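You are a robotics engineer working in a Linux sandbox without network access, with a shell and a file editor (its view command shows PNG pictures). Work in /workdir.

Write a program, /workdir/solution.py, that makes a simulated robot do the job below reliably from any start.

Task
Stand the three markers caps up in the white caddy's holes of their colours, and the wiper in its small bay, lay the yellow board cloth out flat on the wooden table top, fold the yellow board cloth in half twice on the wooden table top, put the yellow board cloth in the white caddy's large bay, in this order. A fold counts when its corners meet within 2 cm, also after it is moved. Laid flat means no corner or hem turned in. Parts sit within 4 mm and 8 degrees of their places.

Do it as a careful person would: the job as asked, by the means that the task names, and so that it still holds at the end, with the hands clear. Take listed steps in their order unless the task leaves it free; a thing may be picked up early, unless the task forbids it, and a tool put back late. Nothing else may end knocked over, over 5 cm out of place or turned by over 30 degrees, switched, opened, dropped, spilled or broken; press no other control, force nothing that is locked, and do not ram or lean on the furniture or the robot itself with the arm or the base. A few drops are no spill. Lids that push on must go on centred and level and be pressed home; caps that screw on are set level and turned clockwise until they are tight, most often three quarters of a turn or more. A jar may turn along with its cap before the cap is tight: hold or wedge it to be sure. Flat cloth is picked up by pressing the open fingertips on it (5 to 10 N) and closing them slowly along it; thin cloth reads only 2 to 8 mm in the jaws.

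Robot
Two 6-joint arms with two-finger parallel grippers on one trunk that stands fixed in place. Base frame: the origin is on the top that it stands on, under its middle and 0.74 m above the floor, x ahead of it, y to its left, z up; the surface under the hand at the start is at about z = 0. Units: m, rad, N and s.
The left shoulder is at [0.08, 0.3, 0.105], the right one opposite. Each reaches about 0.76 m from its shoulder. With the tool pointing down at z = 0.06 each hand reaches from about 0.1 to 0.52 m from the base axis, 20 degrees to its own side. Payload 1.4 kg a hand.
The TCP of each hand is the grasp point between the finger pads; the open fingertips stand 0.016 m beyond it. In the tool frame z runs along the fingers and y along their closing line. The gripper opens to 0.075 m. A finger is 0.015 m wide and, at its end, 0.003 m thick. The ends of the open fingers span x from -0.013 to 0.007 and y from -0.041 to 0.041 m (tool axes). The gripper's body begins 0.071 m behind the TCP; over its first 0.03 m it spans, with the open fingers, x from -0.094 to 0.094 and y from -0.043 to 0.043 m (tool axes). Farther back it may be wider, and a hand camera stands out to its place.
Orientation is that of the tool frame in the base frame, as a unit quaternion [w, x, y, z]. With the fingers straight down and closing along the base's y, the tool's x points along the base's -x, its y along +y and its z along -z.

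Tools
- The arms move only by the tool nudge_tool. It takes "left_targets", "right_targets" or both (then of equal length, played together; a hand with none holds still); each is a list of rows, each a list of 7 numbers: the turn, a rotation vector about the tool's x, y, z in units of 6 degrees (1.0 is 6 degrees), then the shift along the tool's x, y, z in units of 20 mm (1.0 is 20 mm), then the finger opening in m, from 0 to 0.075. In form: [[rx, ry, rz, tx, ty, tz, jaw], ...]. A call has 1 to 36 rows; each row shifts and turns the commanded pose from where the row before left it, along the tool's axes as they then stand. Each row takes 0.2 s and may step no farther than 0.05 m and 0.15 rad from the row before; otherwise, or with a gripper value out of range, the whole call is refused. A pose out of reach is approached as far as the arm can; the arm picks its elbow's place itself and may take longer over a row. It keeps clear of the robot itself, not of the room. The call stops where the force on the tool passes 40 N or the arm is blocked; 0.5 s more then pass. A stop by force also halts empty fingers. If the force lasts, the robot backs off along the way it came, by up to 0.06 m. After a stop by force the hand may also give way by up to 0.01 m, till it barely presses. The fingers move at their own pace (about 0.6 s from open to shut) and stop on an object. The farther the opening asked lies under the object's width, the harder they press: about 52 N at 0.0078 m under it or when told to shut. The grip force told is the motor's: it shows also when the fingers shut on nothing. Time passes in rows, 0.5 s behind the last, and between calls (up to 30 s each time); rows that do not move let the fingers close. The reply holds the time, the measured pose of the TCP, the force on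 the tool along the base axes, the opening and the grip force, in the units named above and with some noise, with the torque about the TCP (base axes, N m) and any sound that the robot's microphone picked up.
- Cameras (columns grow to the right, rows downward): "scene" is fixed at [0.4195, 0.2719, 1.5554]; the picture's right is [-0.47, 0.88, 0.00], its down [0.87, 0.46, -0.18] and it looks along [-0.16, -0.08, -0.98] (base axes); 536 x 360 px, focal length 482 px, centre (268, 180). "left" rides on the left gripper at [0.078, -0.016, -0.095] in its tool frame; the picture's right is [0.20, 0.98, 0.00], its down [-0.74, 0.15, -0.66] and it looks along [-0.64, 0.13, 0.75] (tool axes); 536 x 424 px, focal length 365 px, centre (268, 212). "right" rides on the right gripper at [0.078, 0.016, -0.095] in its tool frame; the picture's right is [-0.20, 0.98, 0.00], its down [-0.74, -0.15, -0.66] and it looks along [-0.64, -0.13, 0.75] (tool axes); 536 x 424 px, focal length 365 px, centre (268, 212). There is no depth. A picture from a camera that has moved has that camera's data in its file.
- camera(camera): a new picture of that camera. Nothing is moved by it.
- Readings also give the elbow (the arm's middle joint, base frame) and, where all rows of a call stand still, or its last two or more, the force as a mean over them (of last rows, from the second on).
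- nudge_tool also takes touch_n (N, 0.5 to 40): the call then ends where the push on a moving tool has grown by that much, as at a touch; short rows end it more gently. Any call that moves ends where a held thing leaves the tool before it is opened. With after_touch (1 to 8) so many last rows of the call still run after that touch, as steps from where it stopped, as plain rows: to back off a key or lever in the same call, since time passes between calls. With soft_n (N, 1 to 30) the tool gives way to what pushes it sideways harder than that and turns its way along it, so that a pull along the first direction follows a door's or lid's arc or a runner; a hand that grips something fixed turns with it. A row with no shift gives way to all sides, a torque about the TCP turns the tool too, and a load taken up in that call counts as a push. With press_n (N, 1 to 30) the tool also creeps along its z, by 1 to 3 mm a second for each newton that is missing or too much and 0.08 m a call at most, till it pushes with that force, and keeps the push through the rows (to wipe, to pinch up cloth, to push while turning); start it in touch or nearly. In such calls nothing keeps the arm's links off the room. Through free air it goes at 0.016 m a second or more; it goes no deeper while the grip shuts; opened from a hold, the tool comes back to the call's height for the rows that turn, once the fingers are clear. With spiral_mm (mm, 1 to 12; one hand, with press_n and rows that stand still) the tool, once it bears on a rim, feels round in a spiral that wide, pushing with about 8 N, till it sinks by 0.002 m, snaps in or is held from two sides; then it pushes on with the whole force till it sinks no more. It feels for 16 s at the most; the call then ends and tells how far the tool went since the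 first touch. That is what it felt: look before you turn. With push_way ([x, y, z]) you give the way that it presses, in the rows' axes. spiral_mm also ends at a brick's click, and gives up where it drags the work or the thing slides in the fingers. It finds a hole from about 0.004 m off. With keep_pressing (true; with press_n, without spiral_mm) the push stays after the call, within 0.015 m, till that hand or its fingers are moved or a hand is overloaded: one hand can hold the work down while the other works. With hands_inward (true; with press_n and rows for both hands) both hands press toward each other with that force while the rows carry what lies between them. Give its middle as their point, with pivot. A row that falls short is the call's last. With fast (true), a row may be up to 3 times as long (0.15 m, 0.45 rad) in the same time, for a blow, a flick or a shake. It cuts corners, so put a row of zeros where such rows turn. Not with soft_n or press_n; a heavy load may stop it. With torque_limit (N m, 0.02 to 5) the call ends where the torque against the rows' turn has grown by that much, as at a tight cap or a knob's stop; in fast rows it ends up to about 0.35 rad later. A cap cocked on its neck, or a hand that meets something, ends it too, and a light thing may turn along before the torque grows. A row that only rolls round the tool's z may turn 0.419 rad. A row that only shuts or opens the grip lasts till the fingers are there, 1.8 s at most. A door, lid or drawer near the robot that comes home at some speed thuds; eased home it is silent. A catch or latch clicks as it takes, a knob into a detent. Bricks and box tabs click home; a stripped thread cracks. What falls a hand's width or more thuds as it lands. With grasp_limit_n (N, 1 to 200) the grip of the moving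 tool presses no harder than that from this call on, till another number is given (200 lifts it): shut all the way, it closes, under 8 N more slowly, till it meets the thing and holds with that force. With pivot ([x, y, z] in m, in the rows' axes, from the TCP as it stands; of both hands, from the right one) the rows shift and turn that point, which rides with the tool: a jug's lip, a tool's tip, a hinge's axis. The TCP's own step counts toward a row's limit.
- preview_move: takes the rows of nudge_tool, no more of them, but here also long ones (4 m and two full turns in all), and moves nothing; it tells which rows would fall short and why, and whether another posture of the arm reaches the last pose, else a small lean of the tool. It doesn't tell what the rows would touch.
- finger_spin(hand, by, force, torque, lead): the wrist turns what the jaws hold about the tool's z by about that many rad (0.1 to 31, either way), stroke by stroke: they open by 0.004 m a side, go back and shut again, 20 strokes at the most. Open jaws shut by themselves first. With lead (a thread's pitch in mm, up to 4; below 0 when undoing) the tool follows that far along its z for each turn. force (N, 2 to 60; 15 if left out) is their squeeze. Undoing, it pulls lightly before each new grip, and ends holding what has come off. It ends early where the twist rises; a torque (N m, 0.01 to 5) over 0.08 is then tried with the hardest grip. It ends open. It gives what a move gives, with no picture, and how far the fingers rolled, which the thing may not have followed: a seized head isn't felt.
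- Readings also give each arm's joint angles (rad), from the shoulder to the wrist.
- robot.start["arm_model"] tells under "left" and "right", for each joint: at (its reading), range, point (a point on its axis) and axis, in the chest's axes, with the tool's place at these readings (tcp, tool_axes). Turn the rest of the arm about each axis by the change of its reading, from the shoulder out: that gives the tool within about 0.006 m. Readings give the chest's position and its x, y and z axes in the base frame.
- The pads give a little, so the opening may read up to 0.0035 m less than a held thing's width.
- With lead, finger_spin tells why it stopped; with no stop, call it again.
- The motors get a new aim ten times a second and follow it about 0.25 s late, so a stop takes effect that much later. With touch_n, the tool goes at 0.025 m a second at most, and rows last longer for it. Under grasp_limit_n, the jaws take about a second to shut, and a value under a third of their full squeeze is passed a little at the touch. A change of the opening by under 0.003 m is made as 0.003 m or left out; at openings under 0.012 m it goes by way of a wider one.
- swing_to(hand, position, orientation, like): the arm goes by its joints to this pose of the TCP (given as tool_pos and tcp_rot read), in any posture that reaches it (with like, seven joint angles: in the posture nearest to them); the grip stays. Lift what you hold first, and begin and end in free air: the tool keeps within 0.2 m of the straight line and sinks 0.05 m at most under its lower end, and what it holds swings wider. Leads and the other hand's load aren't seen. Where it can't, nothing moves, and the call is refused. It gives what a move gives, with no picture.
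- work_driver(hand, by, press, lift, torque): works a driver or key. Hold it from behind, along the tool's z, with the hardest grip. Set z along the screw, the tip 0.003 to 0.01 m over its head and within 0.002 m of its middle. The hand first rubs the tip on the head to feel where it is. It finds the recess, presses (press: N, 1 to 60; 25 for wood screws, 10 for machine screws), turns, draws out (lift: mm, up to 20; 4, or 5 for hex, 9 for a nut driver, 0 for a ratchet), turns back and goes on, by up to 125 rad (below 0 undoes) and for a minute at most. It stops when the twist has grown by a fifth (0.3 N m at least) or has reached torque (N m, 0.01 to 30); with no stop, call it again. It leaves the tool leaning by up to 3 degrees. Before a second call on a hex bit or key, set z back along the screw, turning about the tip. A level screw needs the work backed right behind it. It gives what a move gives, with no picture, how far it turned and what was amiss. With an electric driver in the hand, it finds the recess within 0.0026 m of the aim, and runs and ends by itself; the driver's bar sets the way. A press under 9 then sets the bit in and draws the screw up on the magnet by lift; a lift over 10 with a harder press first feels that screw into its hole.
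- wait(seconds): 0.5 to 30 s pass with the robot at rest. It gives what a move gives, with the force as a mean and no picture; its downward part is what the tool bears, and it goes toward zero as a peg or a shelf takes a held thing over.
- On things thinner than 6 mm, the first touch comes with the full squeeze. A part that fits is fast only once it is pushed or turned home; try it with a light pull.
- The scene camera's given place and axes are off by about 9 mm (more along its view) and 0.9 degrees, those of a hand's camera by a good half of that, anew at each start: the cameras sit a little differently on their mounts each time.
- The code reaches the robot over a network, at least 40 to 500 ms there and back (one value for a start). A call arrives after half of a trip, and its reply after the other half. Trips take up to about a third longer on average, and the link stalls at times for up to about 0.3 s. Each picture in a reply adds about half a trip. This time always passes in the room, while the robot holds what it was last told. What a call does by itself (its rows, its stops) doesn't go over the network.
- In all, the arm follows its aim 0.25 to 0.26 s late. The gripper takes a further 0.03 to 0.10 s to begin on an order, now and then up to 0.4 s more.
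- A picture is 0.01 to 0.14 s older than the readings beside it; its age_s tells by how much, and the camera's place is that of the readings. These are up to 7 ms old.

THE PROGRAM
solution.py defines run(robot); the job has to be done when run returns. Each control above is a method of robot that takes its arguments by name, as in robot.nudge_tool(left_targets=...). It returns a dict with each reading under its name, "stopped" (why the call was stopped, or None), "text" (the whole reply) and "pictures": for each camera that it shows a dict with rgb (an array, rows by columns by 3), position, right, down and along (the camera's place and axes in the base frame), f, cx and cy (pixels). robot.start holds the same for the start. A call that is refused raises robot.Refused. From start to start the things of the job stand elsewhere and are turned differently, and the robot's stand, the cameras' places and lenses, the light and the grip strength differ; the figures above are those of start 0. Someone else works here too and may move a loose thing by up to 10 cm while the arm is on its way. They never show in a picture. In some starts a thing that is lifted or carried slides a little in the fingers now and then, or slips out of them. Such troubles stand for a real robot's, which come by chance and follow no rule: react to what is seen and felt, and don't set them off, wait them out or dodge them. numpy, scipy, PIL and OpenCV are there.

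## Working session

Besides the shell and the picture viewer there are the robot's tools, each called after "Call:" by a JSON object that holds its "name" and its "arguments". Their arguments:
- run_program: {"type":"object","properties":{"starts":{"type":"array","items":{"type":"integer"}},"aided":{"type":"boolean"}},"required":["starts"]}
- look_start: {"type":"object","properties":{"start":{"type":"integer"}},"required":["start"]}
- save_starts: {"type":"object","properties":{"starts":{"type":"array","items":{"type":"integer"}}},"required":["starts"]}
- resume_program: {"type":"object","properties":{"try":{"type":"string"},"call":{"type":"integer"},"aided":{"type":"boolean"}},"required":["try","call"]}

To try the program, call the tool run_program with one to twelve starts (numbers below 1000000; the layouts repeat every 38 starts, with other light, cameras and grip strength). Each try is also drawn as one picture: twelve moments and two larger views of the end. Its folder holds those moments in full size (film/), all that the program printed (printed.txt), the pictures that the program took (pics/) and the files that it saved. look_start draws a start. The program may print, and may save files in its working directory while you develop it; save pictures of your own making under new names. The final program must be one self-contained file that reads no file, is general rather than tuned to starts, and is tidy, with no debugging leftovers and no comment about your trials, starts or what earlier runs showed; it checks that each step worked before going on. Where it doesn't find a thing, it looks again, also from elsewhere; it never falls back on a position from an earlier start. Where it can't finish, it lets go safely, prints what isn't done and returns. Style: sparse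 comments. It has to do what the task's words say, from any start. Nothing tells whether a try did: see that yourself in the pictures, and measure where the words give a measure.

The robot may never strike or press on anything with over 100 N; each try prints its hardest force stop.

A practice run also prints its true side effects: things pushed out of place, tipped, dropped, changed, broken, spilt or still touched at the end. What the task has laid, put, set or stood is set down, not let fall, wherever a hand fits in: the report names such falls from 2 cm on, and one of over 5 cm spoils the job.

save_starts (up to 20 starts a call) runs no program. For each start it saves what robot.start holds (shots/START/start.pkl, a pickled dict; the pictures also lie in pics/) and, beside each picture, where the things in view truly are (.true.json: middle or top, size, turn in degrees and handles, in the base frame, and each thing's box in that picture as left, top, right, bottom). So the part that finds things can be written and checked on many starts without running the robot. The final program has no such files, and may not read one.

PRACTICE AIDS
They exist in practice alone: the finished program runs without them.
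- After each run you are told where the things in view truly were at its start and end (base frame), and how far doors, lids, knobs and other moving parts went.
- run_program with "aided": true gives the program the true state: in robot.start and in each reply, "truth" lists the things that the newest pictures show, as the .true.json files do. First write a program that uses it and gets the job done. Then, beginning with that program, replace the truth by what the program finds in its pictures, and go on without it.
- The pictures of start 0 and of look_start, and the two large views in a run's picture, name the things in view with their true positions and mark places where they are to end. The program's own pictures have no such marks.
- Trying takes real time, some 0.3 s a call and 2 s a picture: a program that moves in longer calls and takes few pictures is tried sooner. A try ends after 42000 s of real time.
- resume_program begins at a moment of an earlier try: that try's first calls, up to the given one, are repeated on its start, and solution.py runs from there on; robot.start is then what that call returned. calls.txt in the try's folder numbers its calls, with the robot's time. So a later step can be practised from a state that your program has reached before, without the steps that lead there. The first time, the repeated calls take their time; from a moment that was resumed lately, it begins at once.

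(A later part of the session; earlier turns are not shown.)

View /workdir/view/m0.png

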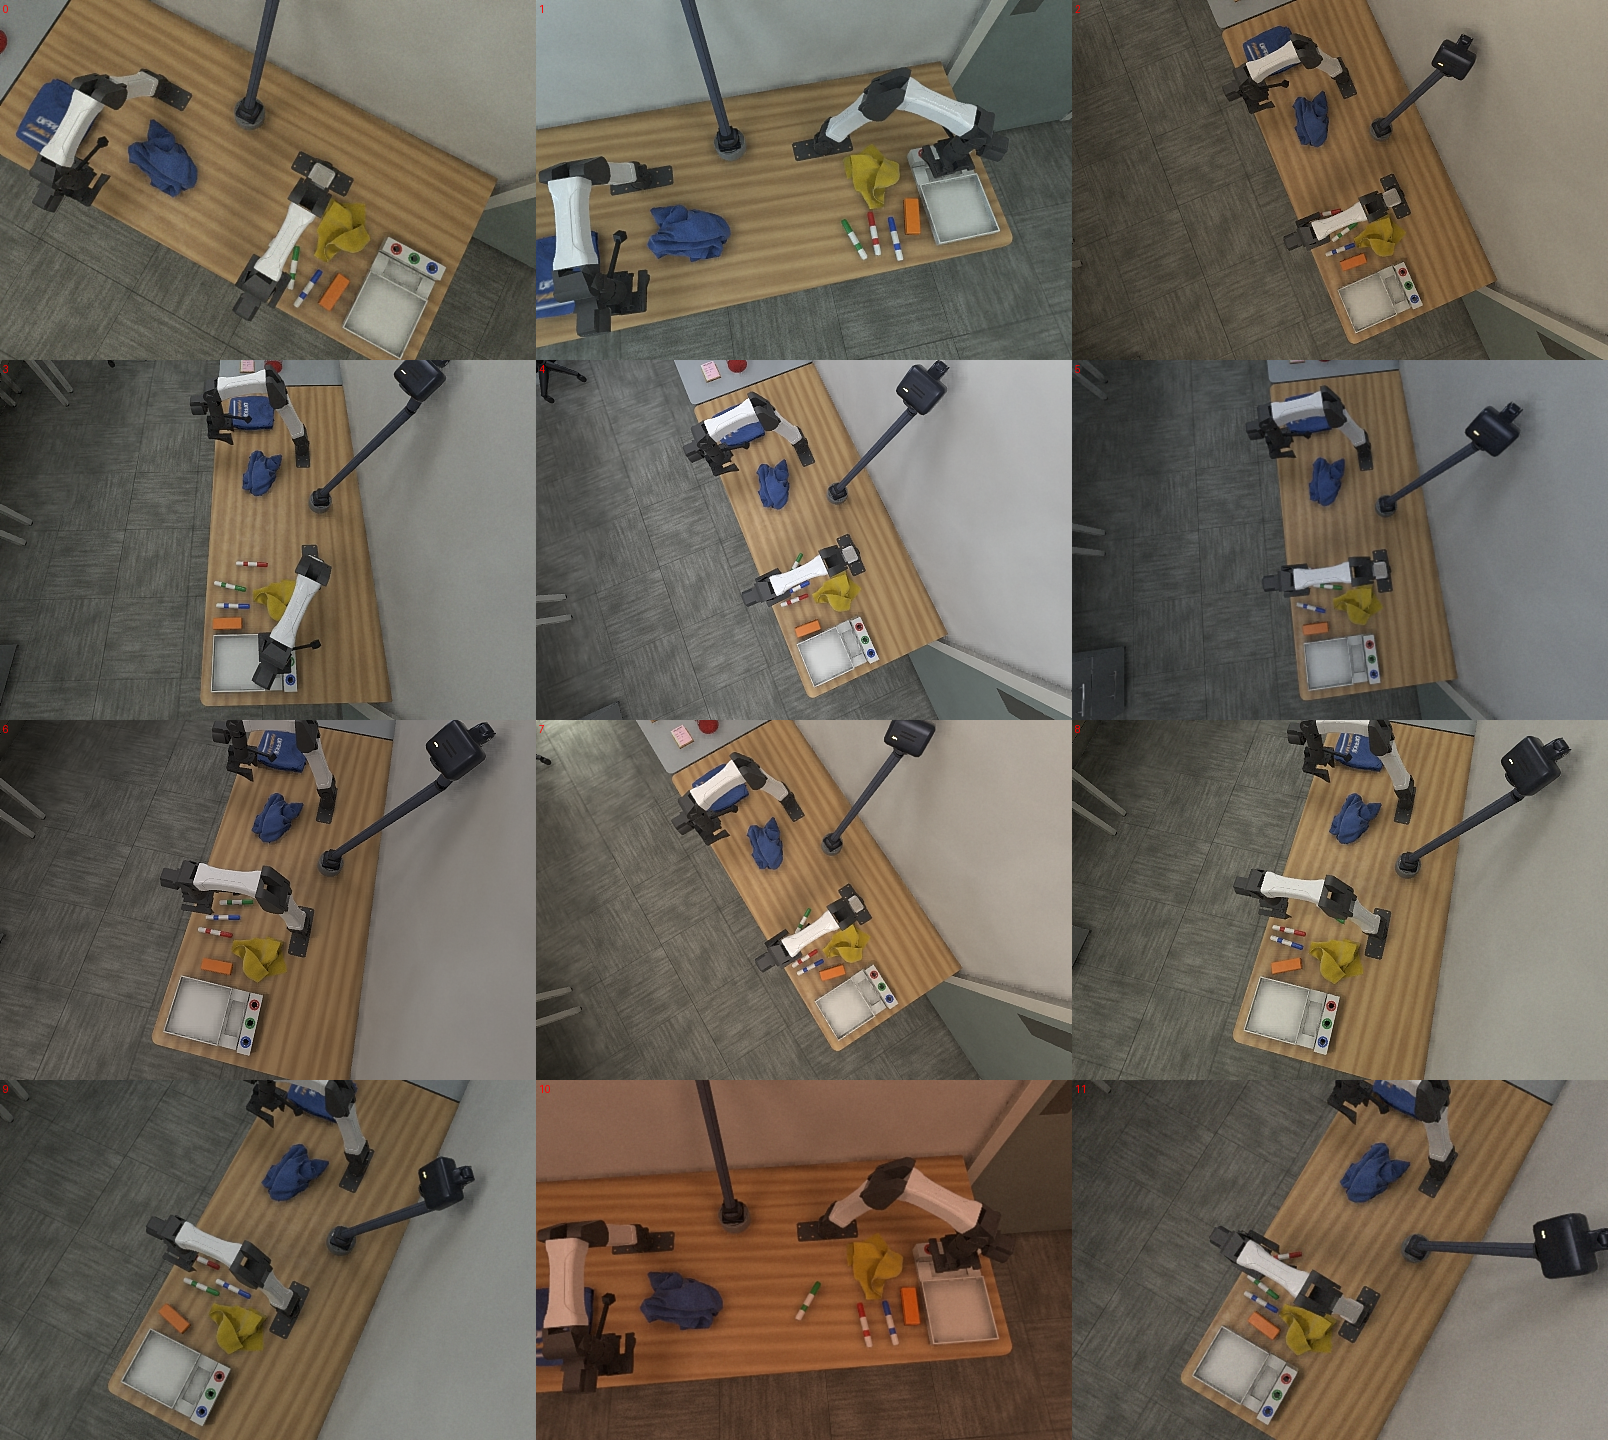

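View /workdir/view/m12.png

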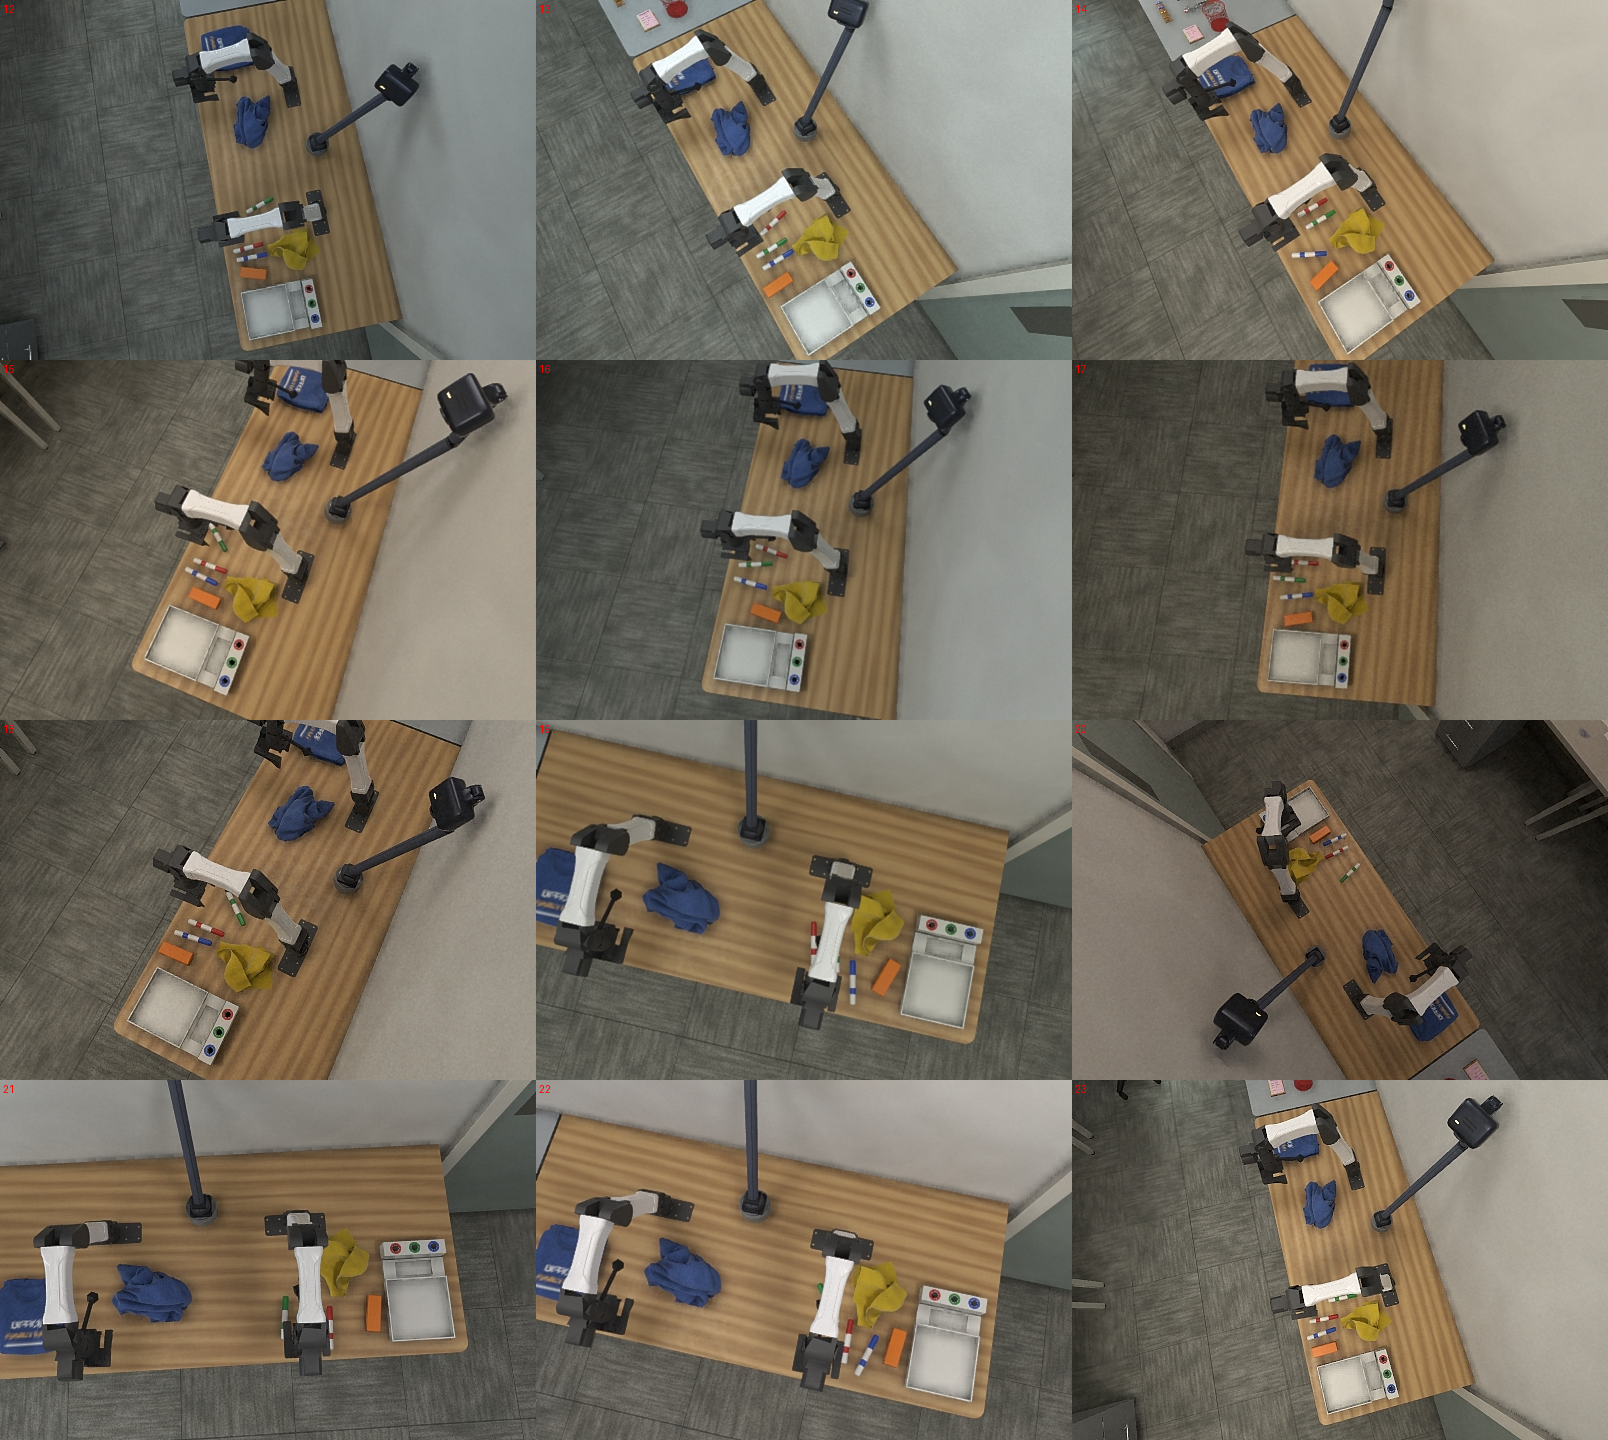

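Call:
{"name": "look_start", "arguments": {"start": 3}}

```text
clock: 0.0
left_tool_pos: [0.1887, 0.6277, 0.1167]
left_tcp_rot: [-0.001, -0.002, 1.0, 0.006]
left_wrist_force: [-0.2, -0.4, -0.4]
left_torque: [0.0, -0.04, 0.02]
left_width: 0.075
left_grasp_force: 0.0
left_joint angles: [-1.082, 0.372, 0.0, 1.417, 1.344, 1.58, -1.079]
left_elbow: [0.1139, 0.4021, 0.351]
right_tool_pos: [0.3969, -0.2969, 0.1225]
right_tcp_rot: [-0.011, 0.0, 1.0, 0.002]
right_wrist_force: [0.3, -0.6, 0.3]
right_torque: [0.01, -0.02, -0.01]
right_width: 0.075
right_grasp_force: 0.1
right_joint angles: [0.007, 0.452, 0.0, 1.283, 1.429, 1.567, 0.007]
right_elbow: [0.1951, -0.299, 0.3431]
chest position: [-0.0, -0.0, 0.1049]
chest axes: [[1.0, 0.0, 0.0], [0.0, 1.0, 0.0], [0.0, 0.0, 1.0]]
pictures: runs/003_start3/pics/000_scene.png, runs/003_start3/pics/000_right.png, runs/003_start3/pics/000_left.png
```

```bash
cd /workdir; python3 - <<'E'
from PIL import Image
import pickle
a=Image.open('runs/003_start3/pics/000_scene.png').resize((1072,720),Image.LANCZOS)
b=Image.open('runs/003_start3/pics/000_left.png')
c=Image.fromarray(pickle.load(open('shots/3/start.pkl','rb'))['pictures']['left']['rgb'])
W=Image.new('RGB',(1072,720+424)); W.paste(a,(0,0)); W.paste(b,(0,720)); W.paste(c,(536,720)); W.save('view/a.png')
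E
ls runs/003_start3 runs/003_start3/pics; cat shots/3/pics/000_left.true.json
```

```text
runs/003_start3:
pics

runs/003_start3/pics:
000_left.json
000_left.png
000_right.json
000_right.png
000_scene.json
000_scene.png
{"time_s": 0.0, "things": [{"name": "red board marker", "centre": [0.311, 0.286, 0.01], "size": [0.021, 0.02, 0.134], "yaw": 88.0, "tilt": 90, "foot_top_z": [-0.002, 0.023]}, {"name": "green board marker", "centre": [0.401, 0.379, 0.01], "size": [0.021, 0.02, 0.134], "yaw": 79.0, "tilt": 90, "foot_top_z": [-0.002, 0.023]}, {"name": "blue board marker", "centre": [0.386, 0.459, 0.01], "size": [0.021, 0.02, 0.134], "yaw": 90.0, "tilt": 90, "foot_top_z": [-0.002, 0.023], "box": [0, 210, 24, 288]}, {"name": "orange board wiper", "centre": [0.406, 0.526, 0.015], "size": [0.112, 0.042, 0.029], "yaw": -180.0, "tilt": 0, "foot_top_z": [0.0, 0.029]}, {"name": "yellow board cloth", "centre": [0.189, 0.436, 0.018], "corners": [[0.305, 0.396, 0.011], [0.214, 0.521, 0.015], [0.083, 0.466, 0.002], [0.118, 0.358, 0.002]], "top_z": 0.054, "own_corners": [[0.189, 0.353, 0.001], [0.083, 0.466, 0.002], [0.147, 0.486, 0.019], [0.291, 0.414, 0.001]], "lies_open": 0.29, "box": [0, 0, 71, 147]}, {"name": "wooden table top", "top": [0.151, 0.035, 0.0], "size": [1.53, 0.678], "yaw": 90.0}, {"name": "white caddy's large bay", "top": [0.36, 0.665, 0.005], "size": [0.186, 0.186], "yaw": 90.0}, {"name": "white caddy", "centre": [0.303, 0.665, 0.025], "size": [0.194, 0.307, 0.05], "yaw": 90.0, "tilt": 0, "foot_top_z": [0.0, 0.05], "box": [131, 0, 536, 364]}, {"name": "blue t-shirt", "centre": [0.267, -0.162, 0.025], "corners": [[0.357, -0.082, 0.012], [0.256, -0.051, 0.016], [0.162, -0.268, 0.004], [0.29, -0.286, 0.017]], "top_z": 0.084, "own_corners": [[0.353, -0.161, 0.002], [0.269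, -0.129, 0.014], [0.29, -0.261, 0.001], [0.283, -0.088, 0.001]], "lies_open": 0.19, "neck": [0.201, -0.249, 0.003]}, {"name": "folded blue t-shirt", "centre": [0.315, -0.532, 0.031], "size": [0.215, 0.244, 0.021], "yaw": 91.0, "tilt": 0, "foot_top_z": [0.021, 0.041]}, {"name": "folded blue t-shirt", "centre": [0.307, -0.537, 0.01], "size": [0.215, 0.244, 0.021], "yaw": 89.0, "tilt": 0, "foot_top_z": [-0.002, 0.022]}]}
```

View /workdir/view/a.png

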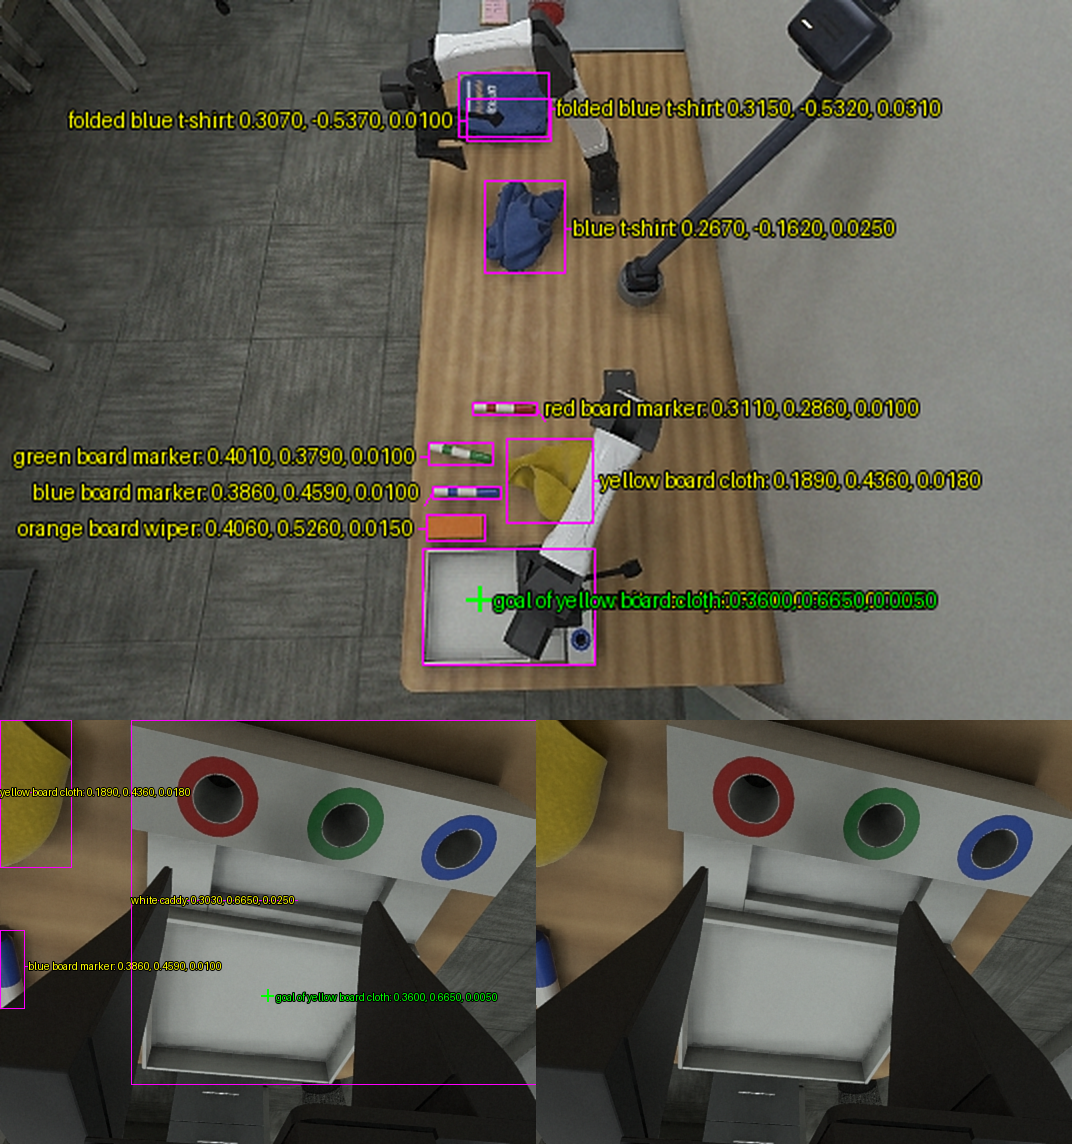

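```bash
cd /workdir; cat > solution.py <<'E'
import numpy as np, time, pickle
def run(robot):
    log=[]
    def show(tag,r):
        log.append((tag,r))
        print(tag, 'real',round(time.time()-t0,1), r['clock'], r['left_tool_pos'], r['left_tcp_rot'], r['left_wrist_force'], r['stopped'], list(r.get('pictures',{}).keys()))
    t0=time.time()
    print([m for m in dir(robot) if not m.startswith('_')])
    show('start',robot.start)
    r=robot.nudge_tool(left_targets=[[0,0,0,0,0,0,0.075]]); show('zero',r); print(r['text']); print(r.keys())
    r=robot.nudge_tool(left_targets=[[0,0,0,0,0,0,0.075]]); show('zero',r)
    r=robot.nudge_tool(left_targets=[[0,0,0,0,0,-1,0.075]]); show('up20',r)
    r=robot.nudge_tool(left_targets=[[0,0,0,0,0,0,0.075]]); show('zero',r)
    r=robot.nudge_tool(left_targets=[[0,0,0,0,0,1,0.075]]); show('down20',r)
    for i in range(4):
        r=robot.nudge_tool(left_targets=[[0,0,0,0,0.1,0,0.075]]); show('y+2',r)
    for i in range(4):
        r=robot.nudge_tool(left_targets=[[0,0,0,0.1,0,0,0.075]]); show('x-2',r)
    for i in range(4):
        r=robot.nudge_tool(left_targets=[[0,0,0,0,0,-0.1,0.075]]); show('z+2',r)
    r=robot.wait(seconds=1); show('wait',r); print(r['text'])
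    r=robot.preview_move(left_targets=[[0,0,0,0,0,-10,0.075]]); print(r)
    r=robot.swing_to(hand='left',position=[0.25,0.62,0.15],orientation=[0,0,1,0]); show('swing',r); print(r['text'])
    r=robot.camera(camera='left'); print(r['text'], r.keys(), time.time()-t0)
    r=robot.camera(camera='scene'); print(r['text'], r.keys(), time.time()-t0)
    r=robot.nudge_tool(left_targets=[[0,0,0,0,0,0,0.075]]); show('zero',r)
    r=robot.nudge_tool(left_targets=[[0,0,0,0,0,0,0.02]]); show('close',r)
    r=robot.nudge_tool(left_targets=[[0,0,0,0,0,0,0.0]],right_targets=[[0,0,0,0,0,0,0.075]]); show('close',r)
    print(r['truth'])
    pickle.dump(log,open('log.pkl','wb'))
E
```

```text
(no output)
```

Call:
{"name": "run_program", "arguments": {"starts": [0], "aided": true}}

```text
start 0: the program ran to its end; ended at 20 s after 25 calls; force stops 0; side effects: none; picture: runs/004_start0/film.png
truly, at the start (base frame, m): green board marker middle [0.368, 0.357, 0.01], turned 111.0 degrees; blue board marker middle [0.403, 0.426, 0.01], turned 84.0 degrees; orange board wiper middle [0.375, 0.5, 0.015], turned 173.0 degrees; yellow board cloth middle [0.189, 0.436, 0.018], its own corners [[0.189, 0.353, 0.001], [0.083, 0.466, 0.002], [0.147, 0.486, 0.019], [0.291, 0.414, 0.001]], 29% lying open; wooden table top top [0.151, 0.035, 0.0], turned 90.0 degrees; white caddy's large bay top [0.36, 0.665, 0.005], turned 90.0 degrees; blue t-shirt middle [0.267, -0.162, 0.025], its own corners (two of the hem, then the upper outer ends) [[0.353, -0.161, 0.002], [0.269, -0.129, 0.014], [0.29, -0.261, 0.001], [0.283, -0.088, 0.001]], the middle of its top edge [0.201, -0.249, 0.003], 19% lying open; folded blue t-shirt middle [0.315, -0.532, 0.031], turned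 91.0 degrees; folded blue t-shirt middle [0.307, -0.537, 0.01], turned 89.0 degrees; white caddy middle [0.303, 0.665, 0.025], turned 90.0 degrees
truly, at the end (base frame, m): red board marker middle [0.282, 0.277, 0.01], turned 80.0 degrees; green board marker middle [0.368, 0.357, 0.01], turned 111.0 degrees; blue board marker middle [0.403, 0.426, 0.01], turned 84.0 degrees; orange board wiper middle [0.375, 0.5, 0.015], turned 173.0 degrees; yellow board cloth middle [0.189, 0.436, 0.018], its own corners [[0.189, 0.353, 0.001], [0.083, 0.466, 0.002], [0.147, 0.486, 0.019], [0.291, 0.414, 0.001]], 29% lying open; wooden table top top [0.151, 0.035, 0.0], turned 90.0 degrees; white caddy's large bay top [0.36, 0.665, 0.005], turned 90.0 degrees; white caddy middle [0.303, 0.665, 0.025], turned 90.0 degrees; blue t-shirt middle [0.267, -0.162, 0.025], its own corners (two of the hem, then the upper outer ends) [[0.353, -0.161, 0.002], [0.269, -0.129, 0.014], [0.29, -0.261, 0.001], [0.283, -0.088, 0.001]], the middle of its top edge [0.201, -0.249, 0.003], 19% lying open; folded blue t-shirt middle [0.315, -0.532, 0.031], turned 91.0 degrees; folded blue t-shirt middle [0.307, -0.537, 0.01], turned 89.0 degrees
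t_elbow: [0.1951, -0.299, 0.3431]
chest position: [-0.0, 0.0, 0.1051]
chest axes: [[1.0, 0.0002, 0.0], [-0.0002, 1.0, 0.0], [0.0, 0.0, 1.0]]
taken dict_keys(['stopped', 'text', 'taken', 'truth', 'pictures']) 25.26407289505005
taken dict_keys(['stopped', 'text', 'taken', 'truth', 'pictures']) 25.731058835983276
zero real 28.2 17.9 [0.2484, 0.6211, 0.1466] [0.0, -0.002, 1.0, 0.007] [-0.3, -1.0, -1.0] None []
close real 30.7 19.1 [0.2491, 0.6212, 0.1477] [0.0, 0.0, 1.0, 0.008] [0.0, -0.4, 0.7] None []
close real 34.3 20.2 [0.2491, 0.6212, 0.1475] [0.001, -0.001, 1.0, 0.008] [-0.1, 1.1, 0.6] None []
[{'name': 'red board marker', 'centre': [0.282, 0.277, 0.01], 'size': [0.021, 0.02, 0.134], 'yaw': 80.0, 'tilt': 90, 'foot_top_z': [-0.002, 0.023]}, {'name': 'green board marker', 'centre': [0.368, 0.357, 0.01], 'size': [0.021, 0.02, 0.134], 'yaw': 111.0, 'tilt': 90, 'foot_top_z': [-0.002, 0.023]}, {'name': 'blue board marker', 'centre': [0.403, 0.426, 0.01], 'size': [0.021, 0.02, 0.134], 'yaw': 84.0, 'tilt': 90, 'foot_top_z': [-0.002, 0.023]}, {'name': 'orange board wiper', 'centre': [0.375, 0.5, 0.015], 'size': [0.112, 0.042, 0.029], 'yaw': 173.0, 'tilt': 0, 'foot_top_z': [0.0, 0.029]}, {'name': 'yellow board cloth', 'centre': [0.189, 0.436, 0.018], 'corners': [[0.305, 0.396, 0.011], [0.214, 0.521, 0.015], [0.083, 0.466, 0.002], [0.118, 0.358, 0.002]], 'top_z': 0.054, 'own_corners': [[0.189, 0.353, 0.001], [0.083, 0.466, 0.002], [0.147, 0.486, 0.019], [0.291, 0.414, 0.001]], 'lies_open': 0.29}, {'name': 'wooden table top', 'top': [0.151, 0.035, 0.0], 'size': [1.53, 0.678], 'yaw': 90.0}, {'name': "white caddy's large bay", 'top': [0.36, 0.665, 0.005], 'size': [0.186, 0.186], 'yaw': 90.0}, {'name': 'white caddy', 'centre': [0.303, 0.665, 0.025], 'size': [0.194, 0.307, 0.05], 'yaw':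 90.0, 'tilt': 0, 'foot_top_z': [0.0, 0.05]}, {'name': 'blue t-shirt', 'centre': [0.267, -0.162, 0.025], 'corners': [[0.357, -0.082, 0.012], [0.256, -0.051, 0.016], [0.162, -0.268, 0.004], [0.29, -0.286, 0.017]], 'top_z': 0.084, 'own_corners': [[0.353, -0.161, 0.002], [0.269, -0.129, 0.014], [0.29, -0.261, 0.001], [0.283, -0.088, 0.001]], 'lies_open': 0.19, 'neck': [0.201, -0.249, 0.003]}, {'name': 'folded blue t-shirt', 'centre': [0.315, -0.532, 0.031], 'size': [0.215, 0.244, 0.021], 'yaw': 91.0, 'tilt': 0, 'foot_top_z': [0.021, 0.041]}, {'name': 'folded blue t-shirt', 'centre': [0.307, -0.537, 0.01], 'size': [0.215, 0.244, 0.021], 'yaw': 89.0, 'tilt': 0, 'foot_top_z': [-0.002, 0.022]}]
```

```bash
cd /workdir; ls -R runs/004_start0 | head -40; cut -c1-400 runs/004_start0/printed.txt | head -100; cat runs/004_start0/calls.txt | cut -c1-150 | head -5
```

```text
runs/004_start0:
calls.txt
film
film.png
log.pkl
pics
printed.txt
solution.py

runs/004_start0/film:
00_0s.png
01_0s.png
02_6s.png
03_6s.png
04_11s.png
05_11s.png
06_17s.png
07_17s.png
08_17s.png
09_17s.png
10_20s.png
11_20s.png

runs/004_start0/pics:
000_left.json
000_left.png
000_right.json
000_right.png
000_scene.json
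000_scene.png
024_left.json
024_left.png
025_scene.json
025_scene.png
['Refused', 'start']
start real 0.0 0.0 [0.3981, 0.2967, 0.1145] [-0.005, 0.0, 1.0, -0.002] [-1.0, 0.0, 0.1] None ['scene', 'right', 'left']
zero real 1.8 0.8 [0.3982, 0.2964, 0.1144] [-0.005, 0.0, 1.0, -0.002] [-0.3, 0.0, 0.2] None []
clock: 0.8
left_tool_pos: [0.3982, 0.2964, 0.1144]
left_tcp_rot: [-0.005, 0.0, 1.0, -0.002]
left_wrist_force: [-0.3, 0.0, 0.2]
left_mean force: [0.27, -0.19, -0.21]
left_torque: [0.03, 0.01, 0.0]
left_width: 0.075
left_grasp_force: 0.2
left_joint angles: [0.007, 0.44, 0.0, 1.33, 1.382, 1.567, 0.007]
left_elbow: [0.1928, 0.299, 0.3441]
right_tool_pos: [0.3979, -0.2961, 0.1213]
right_tcp_rot: [-0.01, -0.002, 1.0, 0.003]
right_wrist_force: [-0.4, -0.8, 0.3]
right_mean force: [0.01, -0.28, 0.01]
right_torque: [0.02, -0.01, -0.02]
right_width: 0.075
right_grasp_force: 0.0
right_joint angles: [0.009, 0.452, 0.0, 1.288, 1.422, 1.566, 0.005]
right_elbow: [0.1951, -0.299, 0.3431]
left joints allow a turn about the tool's z of: [2.094, -2.094]
chest position: [-0.0, 0.0, 0.1051]
chest axes: [[1.0, 0.0, 0.0], [0.0, 1.0, 0.0], [0.0, 0.0, 1.0]]
dict_keys(['stopped', 'text', 'clock', 'left_tool_pos', 'left_tcp_rot', 'left_wrist_force', 'left_mean force', 'left_torque', 'left_width', 'left_grasp_force', 'left_joint angles', 'left_elbow', 'right_tool_pos', 'right_tcp_rot', 'right_wrist_force', 'right_mean force', 'right_torque', 'right_width', 'right_grasp_force', 'right_joint angles', 'right_elbow', "left joints allow a turn about the tool
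zero real 3.2 1.6 [0.3982, 0.2964, 0.1144] [-0.005, 0.0, 1.0, -0.002] [-0.5, 0.1, 0.8] None []
up20 real 4.5 2.4 [0.3962, 0.297, 0.1356] [-0.004, 0.0, 1.0, -0.002] [-5.0, -0.6, -2.3] None []
zero real 5.6 3.1 [0.3964, 0.2968, 0.136] [-0.004, 0.0, 1.0, -0.002] [-2.4, 0.6, -0.5] None []
down20 real 7.0 3.9 [0.3978, 0.2972, 0.1145] [-0.007, -0.001, 1.0, -0.002] [0.6, 0.8, 0.8] None []
y+2 real 8.4 4.7 [0.3974, 0.2982, 0.1142] [-0.008, 0.0, 1.0, -0.002] [0.4, -0.2, 0.1] None []
y+2 real 9.7 5.5 [0.3972, 0.2992, 0.1141] [-0.008, -0.001, 1.0, -0.002] [0.6, 0.2, 0.5] None []
y+2 real 11.4 6.3 [0.398, 0.3014, 0.114] [-0.006, -0.001, 1.0, -0.002] [1.4, 0.5, 0.7] None []
y+2 real 12.6 7.1 [0.3976, 0.3036, 0.1138] [-0.007, -0.001, 1.0, -0.002] [1.4, -0.3, 0.3] None []
x-2 real 13.6 8.1 [0.3964, 0.3039, 0.1138] [-0.007, -0.001, 1.0, -0.002] [2.2, 0.1, 0.0] None []
x-2 real 14.6 8.8 [0.3941, 0.3041, 0.1137] [-0.008, -0.001, 1.0, -0.002] [2.5, 0.0, 1.1] None []
x-2 real 15.7 9.6 [0.3918, 0.304, 0.1134] [-0.008, -0.001, 1.0, -0.002] [4.5, -0.2, 0.0] None []
x-2 real 16.9 10.6 [0.3902, 0.3041, 0.1134] [-0.008, -0.001, 1.0, -0.002] [4.1, -0.4, 1.4] None []
z+2 real 18.1 11.4 [0.3897, 0.304, 0.1134] [-0.01, -0.001, 1.0, -0.002] [-1.3, -0.6, -1.4] None []
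z+2 real 19.0 12.2 [0.3899, 0.3039, 0.1156] [-0.01, -0.001, 1.0, -0.002] [-1.3, -0.3, -0.8] None []
z+2 real 19.9 13.0 [0.3897, 0.3037, 0.1174] [-0.01, -0.001, 1.0, -0.002] [-1.0, 0.9, -1.8] None []
z+2 real 20.8 13.8 [0.3908, 0.3041, 0.1202] [-0.006, -0.001, 1.0, -0.002] [5.4, -0.3, 0.4] None []
wait real 22.5 15.4 [0.3907, 0.304, 0.1201] [-0.007, -0.001, 1.0, -0.002] [0.8, -0.7, 0.6] None []
clock: 15.4
left_tool_pos: [0.3907, 0.304, 0.1201]
left_tcp_rot: [-0.007, -0.001, 1.0, -0.002]
left_wrist_force: [0.8, -0.7, 0.6]
left_mean force: [0.92, -0.15, -0.04]
left_torque: [-0.02, -0.01, 0.01]
left_width: 0.075
left_grasp_force: 0.0
left_joint angles: [-0.012, 0.414, 0.0, 1.346, 1.396, 1.567, -0.01]
left_elbow: [0.186, 0.301, 0.347]
right_tool_pos: [0.3979, -0.2962, 0.1213]
right_tcp_rot: [-0.01, -0.001, 1.0, 0.003]
right_wrist_force: [-0.6, -0.1, -0.2]
right_mean force: [-0.23, 0.03, -0.03]
right_torque: [0.05, 0.01, 0.0]
right_width: 0.075
right_grasp_force: 0.0
right_joint angles: [0.009, 0.452, 0.0, 1.288, 1.422, 1.566, 0.005]
right_elbow: [0.1951, -0.299, 0.3431]
chest position: [-0.0, 0.0, 0.1051]
chest axes: [[1.0, 0.0, 0.0], [0.0, 1.0, 0.0], [0.0, 0.0, 1.0]]
{'stopped': None, 'text': 'left hand would fall short: row 1 (row 1: joint 4 at its end (1 is at the shoulder); short by 0.169 m and 0.0 rad; no clear posture reaches the last pose from here)', 'left hand would fall short': 'row 1 (row 1: joint 4 at its end (1 is at the shoulder); short by 0.169 m and 0.0 rad; no clear posture reaches the last pose from here)', 'truth': [{'name': 'green board mark
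swing real 24.5 16.8 [0.2491, 0.6207, 0.1466] [0.0, 0.0, 1.0, 0.008] [1.4, 2.1, 1.0] None []
clock: 16.8
left_tool_pos: [0.2491, 0.6207, 0.1466]
left_tcp_rot: [0.0, 0.0, 1.0, 0.008]
left_wrist_force: [1.4, 2.1, 1.0]
left_torque: [0.02, 0.0, 0.03]
left_width: 0.075
left_grasp_force: 0.0
left_joint angles: [-0.937, 0.501, 0.0, 1.11, 1.518, 1.58, -0.937]
left_elbow: [0.147, 0.4181, 0.3368]
right_tool_pos: [0.398, -0.2959, 0.1213]
right_tcp_rot: [-0.01, -0.002, 1.0, 0.003]
right_wrist_force: [-0.3, -0.1, -0.4]
right_torque: [0.02, -0.02, -0.01]
right_width: 0.075
right_grasp_force: 0.0
right_joint angles: [0.009, 0.452, 0.0, 1.288, 1.422, 1.566, 0.005]
right_elbow: [0.1951, -0.299, 0.3431]
chest position: [-0.0, 0.0, 0.1051]
chest axes: [[1.0, 0.0002, 0.0], [-0.0002, 1.0, 0.0], [0.0, 0.0, 1.0]]
taken dict_keys(['stopped', 'text', 'taken', 'truth', 'pictures']) 25.26407289505005
taken dict_keys(['stopped', 'text', 'taken', 'truth', 'pictures']) 25.731058835983276
zero real 28.2 17.9 [0.2484, 0.6211, 0.1466] [0.0, -0.002, 1.0, 0.007] [-0.3, -1.0, -1.0] None []
close real 30.7 19.1 [0.2491, 0.6212, 0.1477] [0.0, 0.0, 1.0, 0.008] [0.0, -0.4, 0.7] None []
close real 34.3 20.2 [0.2491, 0.6212, 0.1475] [0.001, -0.001, 1.0, 0.008] [-0.1, 1.1, 0.6] None []
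[{'name': 'red board marker', 'centre': [0.282, 0.277, 0.01], 'size': [0.021, 0.02, 0.134], 'yaw': 80.0, 'tilt': 90, 'foot_top_z': [-0.002, 0.023]}, {'name': 'green board marker', 'centre': [0.368, 0.357, 0.01], 'size': [0.021, 0.02, 0.134], 'yaw': 111.0, 'tilt': 90, 'foot_top_z': [-0.002, 0.023]}, {'name': 'blue board marker', 'centre': [0.403, 0.426, 0.01], 'size': [0.021, 0.02, 0.134], 'yaw': 8
1 0.8 s nudge_tool
2 1.6 s nudge_tool
3 2.4 s nudge_tool
4 3.1 s nudge_tool
5 3.9 s nudge_tool
```

View /workdir/runs/004_start0/film.png

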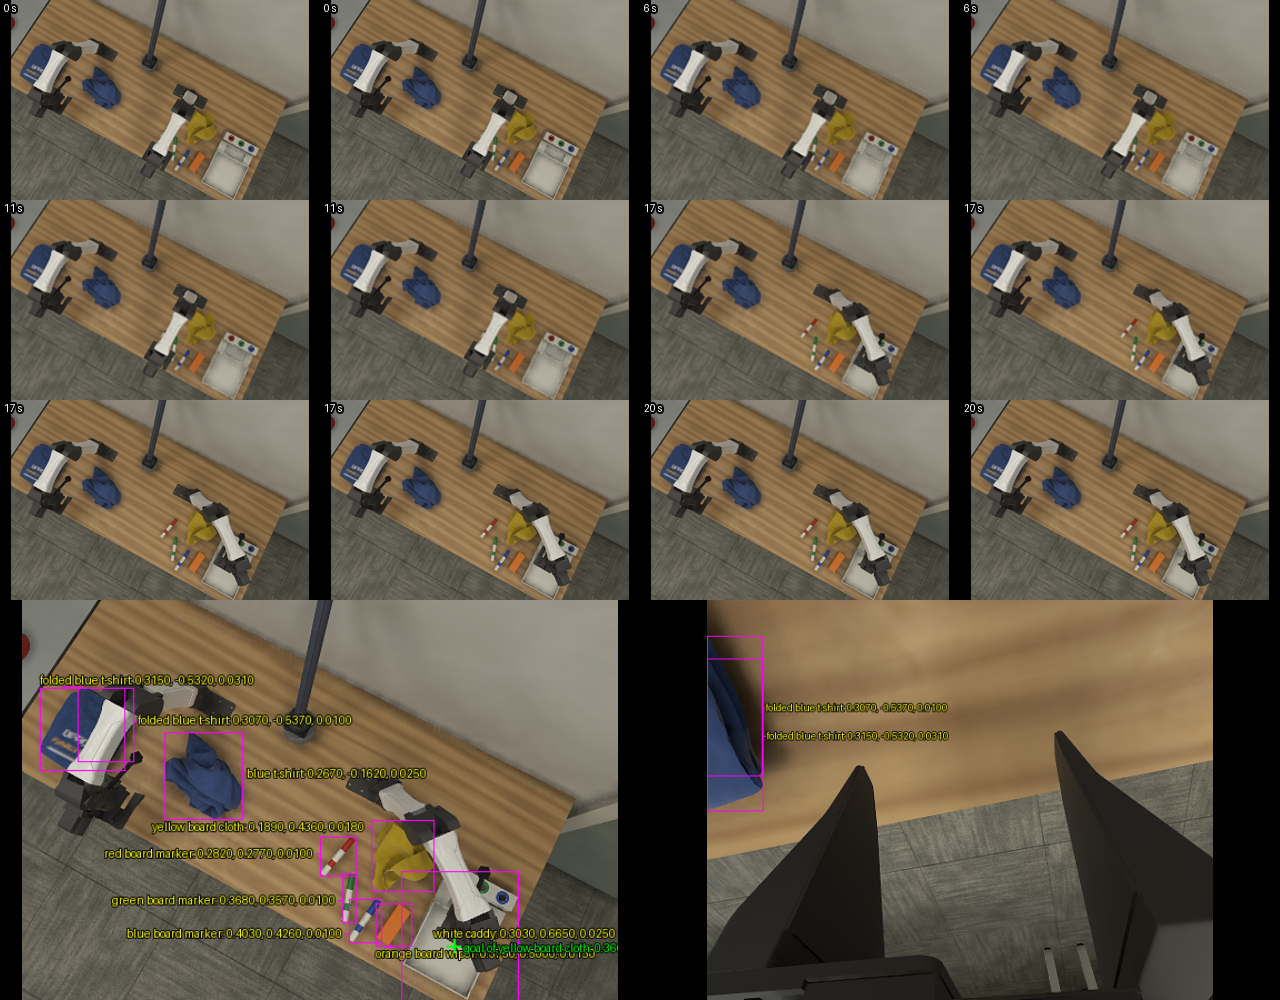

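View /workdir/runs/004_start0/pics/024_left.png

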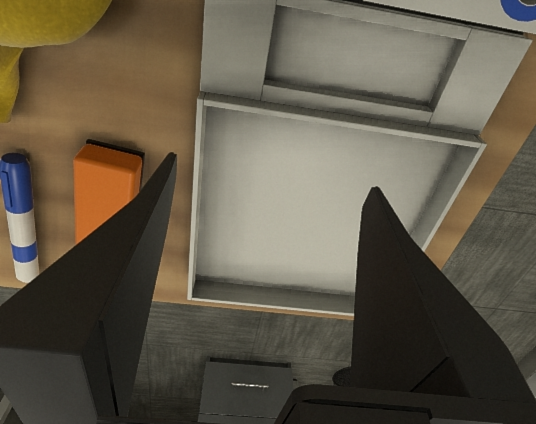

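```bash
cd /workdir; cat > dev/kin.py <<'E'
import numpy as np
from scipy.spatial.transform import Rotation
def rot(v): return Rotation.from_rotvec(np.asarray(v,float)).as_matrix()
def Rx(a): return rot([a,0,0])
def Ry(a): return rot([0,a,0])
def Rz(a): return rot([0,0,a])
DOWN=np.diag([-1.,1,-1])
J=[0,1,3,4,5,6]
class Chain:
    def __init__(s,m,chest):
        s.at=np.array(m['at'])[J]; s.lim=np.array(m['range'])[J]
        s.pt=np.array(m['point'])[J]+chest; a=np.array(m['axis'])[J]; s.ax=a/np.linalg.norm(a,axis=1)[:,None]
        s.p=np.array(m['tcp'])+chest; u,_,v=np.linalg.svd(np.array(m['tool_axes']).T); s.R=u@v
    def fk(s,q,full=False):
        R=np.eye(3); t=np.zeros(3); P=[];A=[]
        for i in range(6):
            P.append(R@s.pt[i]+t); A.append(R@s.ax[i])
            r=rot(s.ax[i]*(q[i]-s.at[i]))
            t=t+R@(s.pt[i]-r@s.pt[i]); R=R@r
        p=R@s.p+t; R=R@s.R
        return (p,R,np.array(P),np.array(A)) if full else (p,R)
    def ik(s,p,R,q=None,margin=0.02):
        q=np.array(s.at if q is None else q,float)
        for it in range(60):
            pp,RR,P,A=s.fk(q,True)
            e=np.r_[p-pp,0.3*Rotation.from_matrix(R@RR.T).as_rotvec()]
            if np.linalg.norm(e)<2e-4: return q
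            Jm=np.c_[np.cross(A,pp-P),0.3*A].T
            d=np.linalg.solve(Jm.T@Jm+1e-4*np.eye(6),Jm.T@e)
            d*=min(1,0.4/np.abs(d).max())
            q=np.clip(q+d,s.lim[:,0]+margin,s.lim[:,1]-margin)
        return None
E
cat > dev/t1.py <<'E'
import pickle,sys; sys.path.insert(0,'dev')
from kin import *
np.set_printoptions(precision=3,suppress=True,linewidth=160)
d=pickle.load(open('shots/0/start.pkl','rb'))
L=Chain(d['arm_model']['left'],np.array(d['chest position']))
p,R,P,A=L.fk(np.array([0,0,np.pi/2,np.pi/2,np.pi/2,0]),True); print(p,R,P,A,sep='\n')
print(L.fk(np.array([-0.937, 0.501, 1.11, 1.518, 1.58, -0.937])))
# placing: tool heading h (direction of fingers), a = fingers' dip below horizontal
for a in (10,20,30):
  for hy in (0.6,0.665,0.73):
    out=[]
    for h in range(-180,180,15):
        R=Rz(np.radians(h+180))@Ry(np.radians(90-a))@DOWN
        ok=[]
        for z in (0.10,0.19):
            q=None
            for s in ([-1,.5,1.3,1.,0.5,1],[-1,.5,1.3,1.,2.6,-1],[-1,.5,1.3,1.,0.5,-1],[-1,.5,1.3,1.,2.6,1]):
                q=L.ik(np.array([0.178,hy,z]),R,s)
                if q is not None: break
            ok.append(q)
        if all(q is not None for q in ok): out.append(h)
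        if hy==0.665 and a==20 and ok[0] is not None: print('   ',h,R[:,2],R[:,0],ok[0],ok[1])
    print(a,hy,out)
E
python3 dev/t1.py
```

```text
[0.281 0.3   0.189]
[[-1. -0.  0.]
 [-0.  1.  0.]
 [-0.  0. -1.]]
[[0.06  0.3   0.064]
 [0.08  0.3   0.105]
 [0.08  0.3   0.369]
 [0.325 0.3   0.429]
 [0.365 0.3   0.355]
 [0.325 0.3   0.32 ]]
[[ 0.  0. -1.]
 [-0.  1.  0.]
 [-0.  1.  0.]
 [-0.  1. -0.]
 [ 1.  0. -0.]
 [-0. -0.  1.]]
(array([0.25 , 0.621, 0.147]), array([[-1.   , -0.   ,  0.   ],
       [-0.   ,  1.   ,  0.016],
       [-0.   ,  0.016, -1.   ]]))
10 0.6 [15]
10 0.665 [135]
10 0.73 []
20 0.6 [0, 15, 120, 135]
    0 [ 0.94  -0.    -0.342] [ 0.342 -0.     0.94 ] [-1.716  0.653  1.702  1.165  0.377  1.167] [-1.716  0.52   1.531  1.469  0.377  1.167]
    15 [ 0.908  0.243 -0.342] [0.33  0.089 0.94 ] [-1.718  0.357  2.174  0.305  0.367  1.897] [-1.718  0.175  1.997  0.665  0.367  1.896]
    135 [-0.664  0.664 -0.342] [-0.242  0.242  0.94 ] [-0.795  0.463  1.994  0.657  2.792 -1.6  ] [-0.795  0.305  1.817  0.992  2.792 -1.599]
    150 [-0.814  0.47  -0.342] [-0.296  0.171  0.94 ] [-0.809  0.766  1.53   1.42   2.722 -0.954] None
20 0.665 [0, 15, 135]
20 0.73 [15, 135]
30 0.6 [0, 15, 120, 135]
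30 0.665 [0, 15, 135]
30 0.73 [15, 135]
```

```bash
cd /workdir; cat > dev/exp_cal.py <<'E'
import pickle,time
def quat(R):
    x,y,z,w=Rotation.from_matrix(R).as_quat(); return [float(w),float(x),float(y),float(z)]
def run(robot):
    d=robot.start; log=[]
    L=Chain(d['arm_model']['left'],np.array(d['chest position']))
    D=np.radians
    poses=[]
    def add(p,yaw,pitch=0,roll=0): poses.append((np.array(p),Rz(D(yaw))@Ry(D(-pitch))@Rx(D(roll))@DOWN))
    add([0.24,0.62,0.14],0); add([0.22,0.66,0.14],0); add([0.22,0.66,0.10],0); add([0.24,0.66,0.12],30)
    add([0.24,0.64,0.14],60); add([0.20,0.66,0.14],90); add([0.27,0.66,0.10],90); add([0.23,0.64,0.12],-30)
    add([0.25,0.66,0.2],0,15); add([0.26,0.66,0.25],40,20); add([0.2,0.62,0.14],0,-10);add([0.3,0.56,0.14],60,0)
    add([0.30,0.50,0.14],90,0); add([0.36,0.50,0.14],110,0); add([0.24,0.66,0.09],130,0); add([0.24,0.62,0.14],0)
    for y,h in ((0.6,8),(0.665,10),(0.73,15)):
        for z in (0.19,0.13):
            poses.append((np.array([0.178,y,z]),Rz(D(h+180))@Ry(D(70))@DOWN))
    add([0.24,0.62,0.14],0)
    for p,R in poses:
        q=None
        for s in ([-1,.5,1.3,1.,1.5,0],[-1.7,.5,1.5,1.,0.4,1.3]):
            q=L.ik(p,R,s)
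            if q is not None: break
        if q is None: print('no ik',p); continue
        try: r=robot.swing_to(hand='left',position=p.tolist(),orientation=quat(R),like=np.insert(q,2,0).tolist())
        except robot.Refused as e: print('refused',p,e); continue
        r=robot.wait(seconds=0.5)
        c=robot.camera(camera='left')
        log.append(dict(p=p,R=R,q=q,r=r,pic=c['pictures']['left']))
        print(p,r['left_tool_pos'],r['stopped'],np.round(np.delete(r['left_joint angles'],2)-q,3),r['left_wrist_force'],r['clock'])
        if abs(R[2,2])<0.5 and p[2]<0.15: robot.camera(camera='scene')
    pickle.dump(dict(start=d,log=log),open('log.pkl','wb'))
E
cat dev/kin.py dev/exp_cal.py > solution.py
```

```text
(no output)
```

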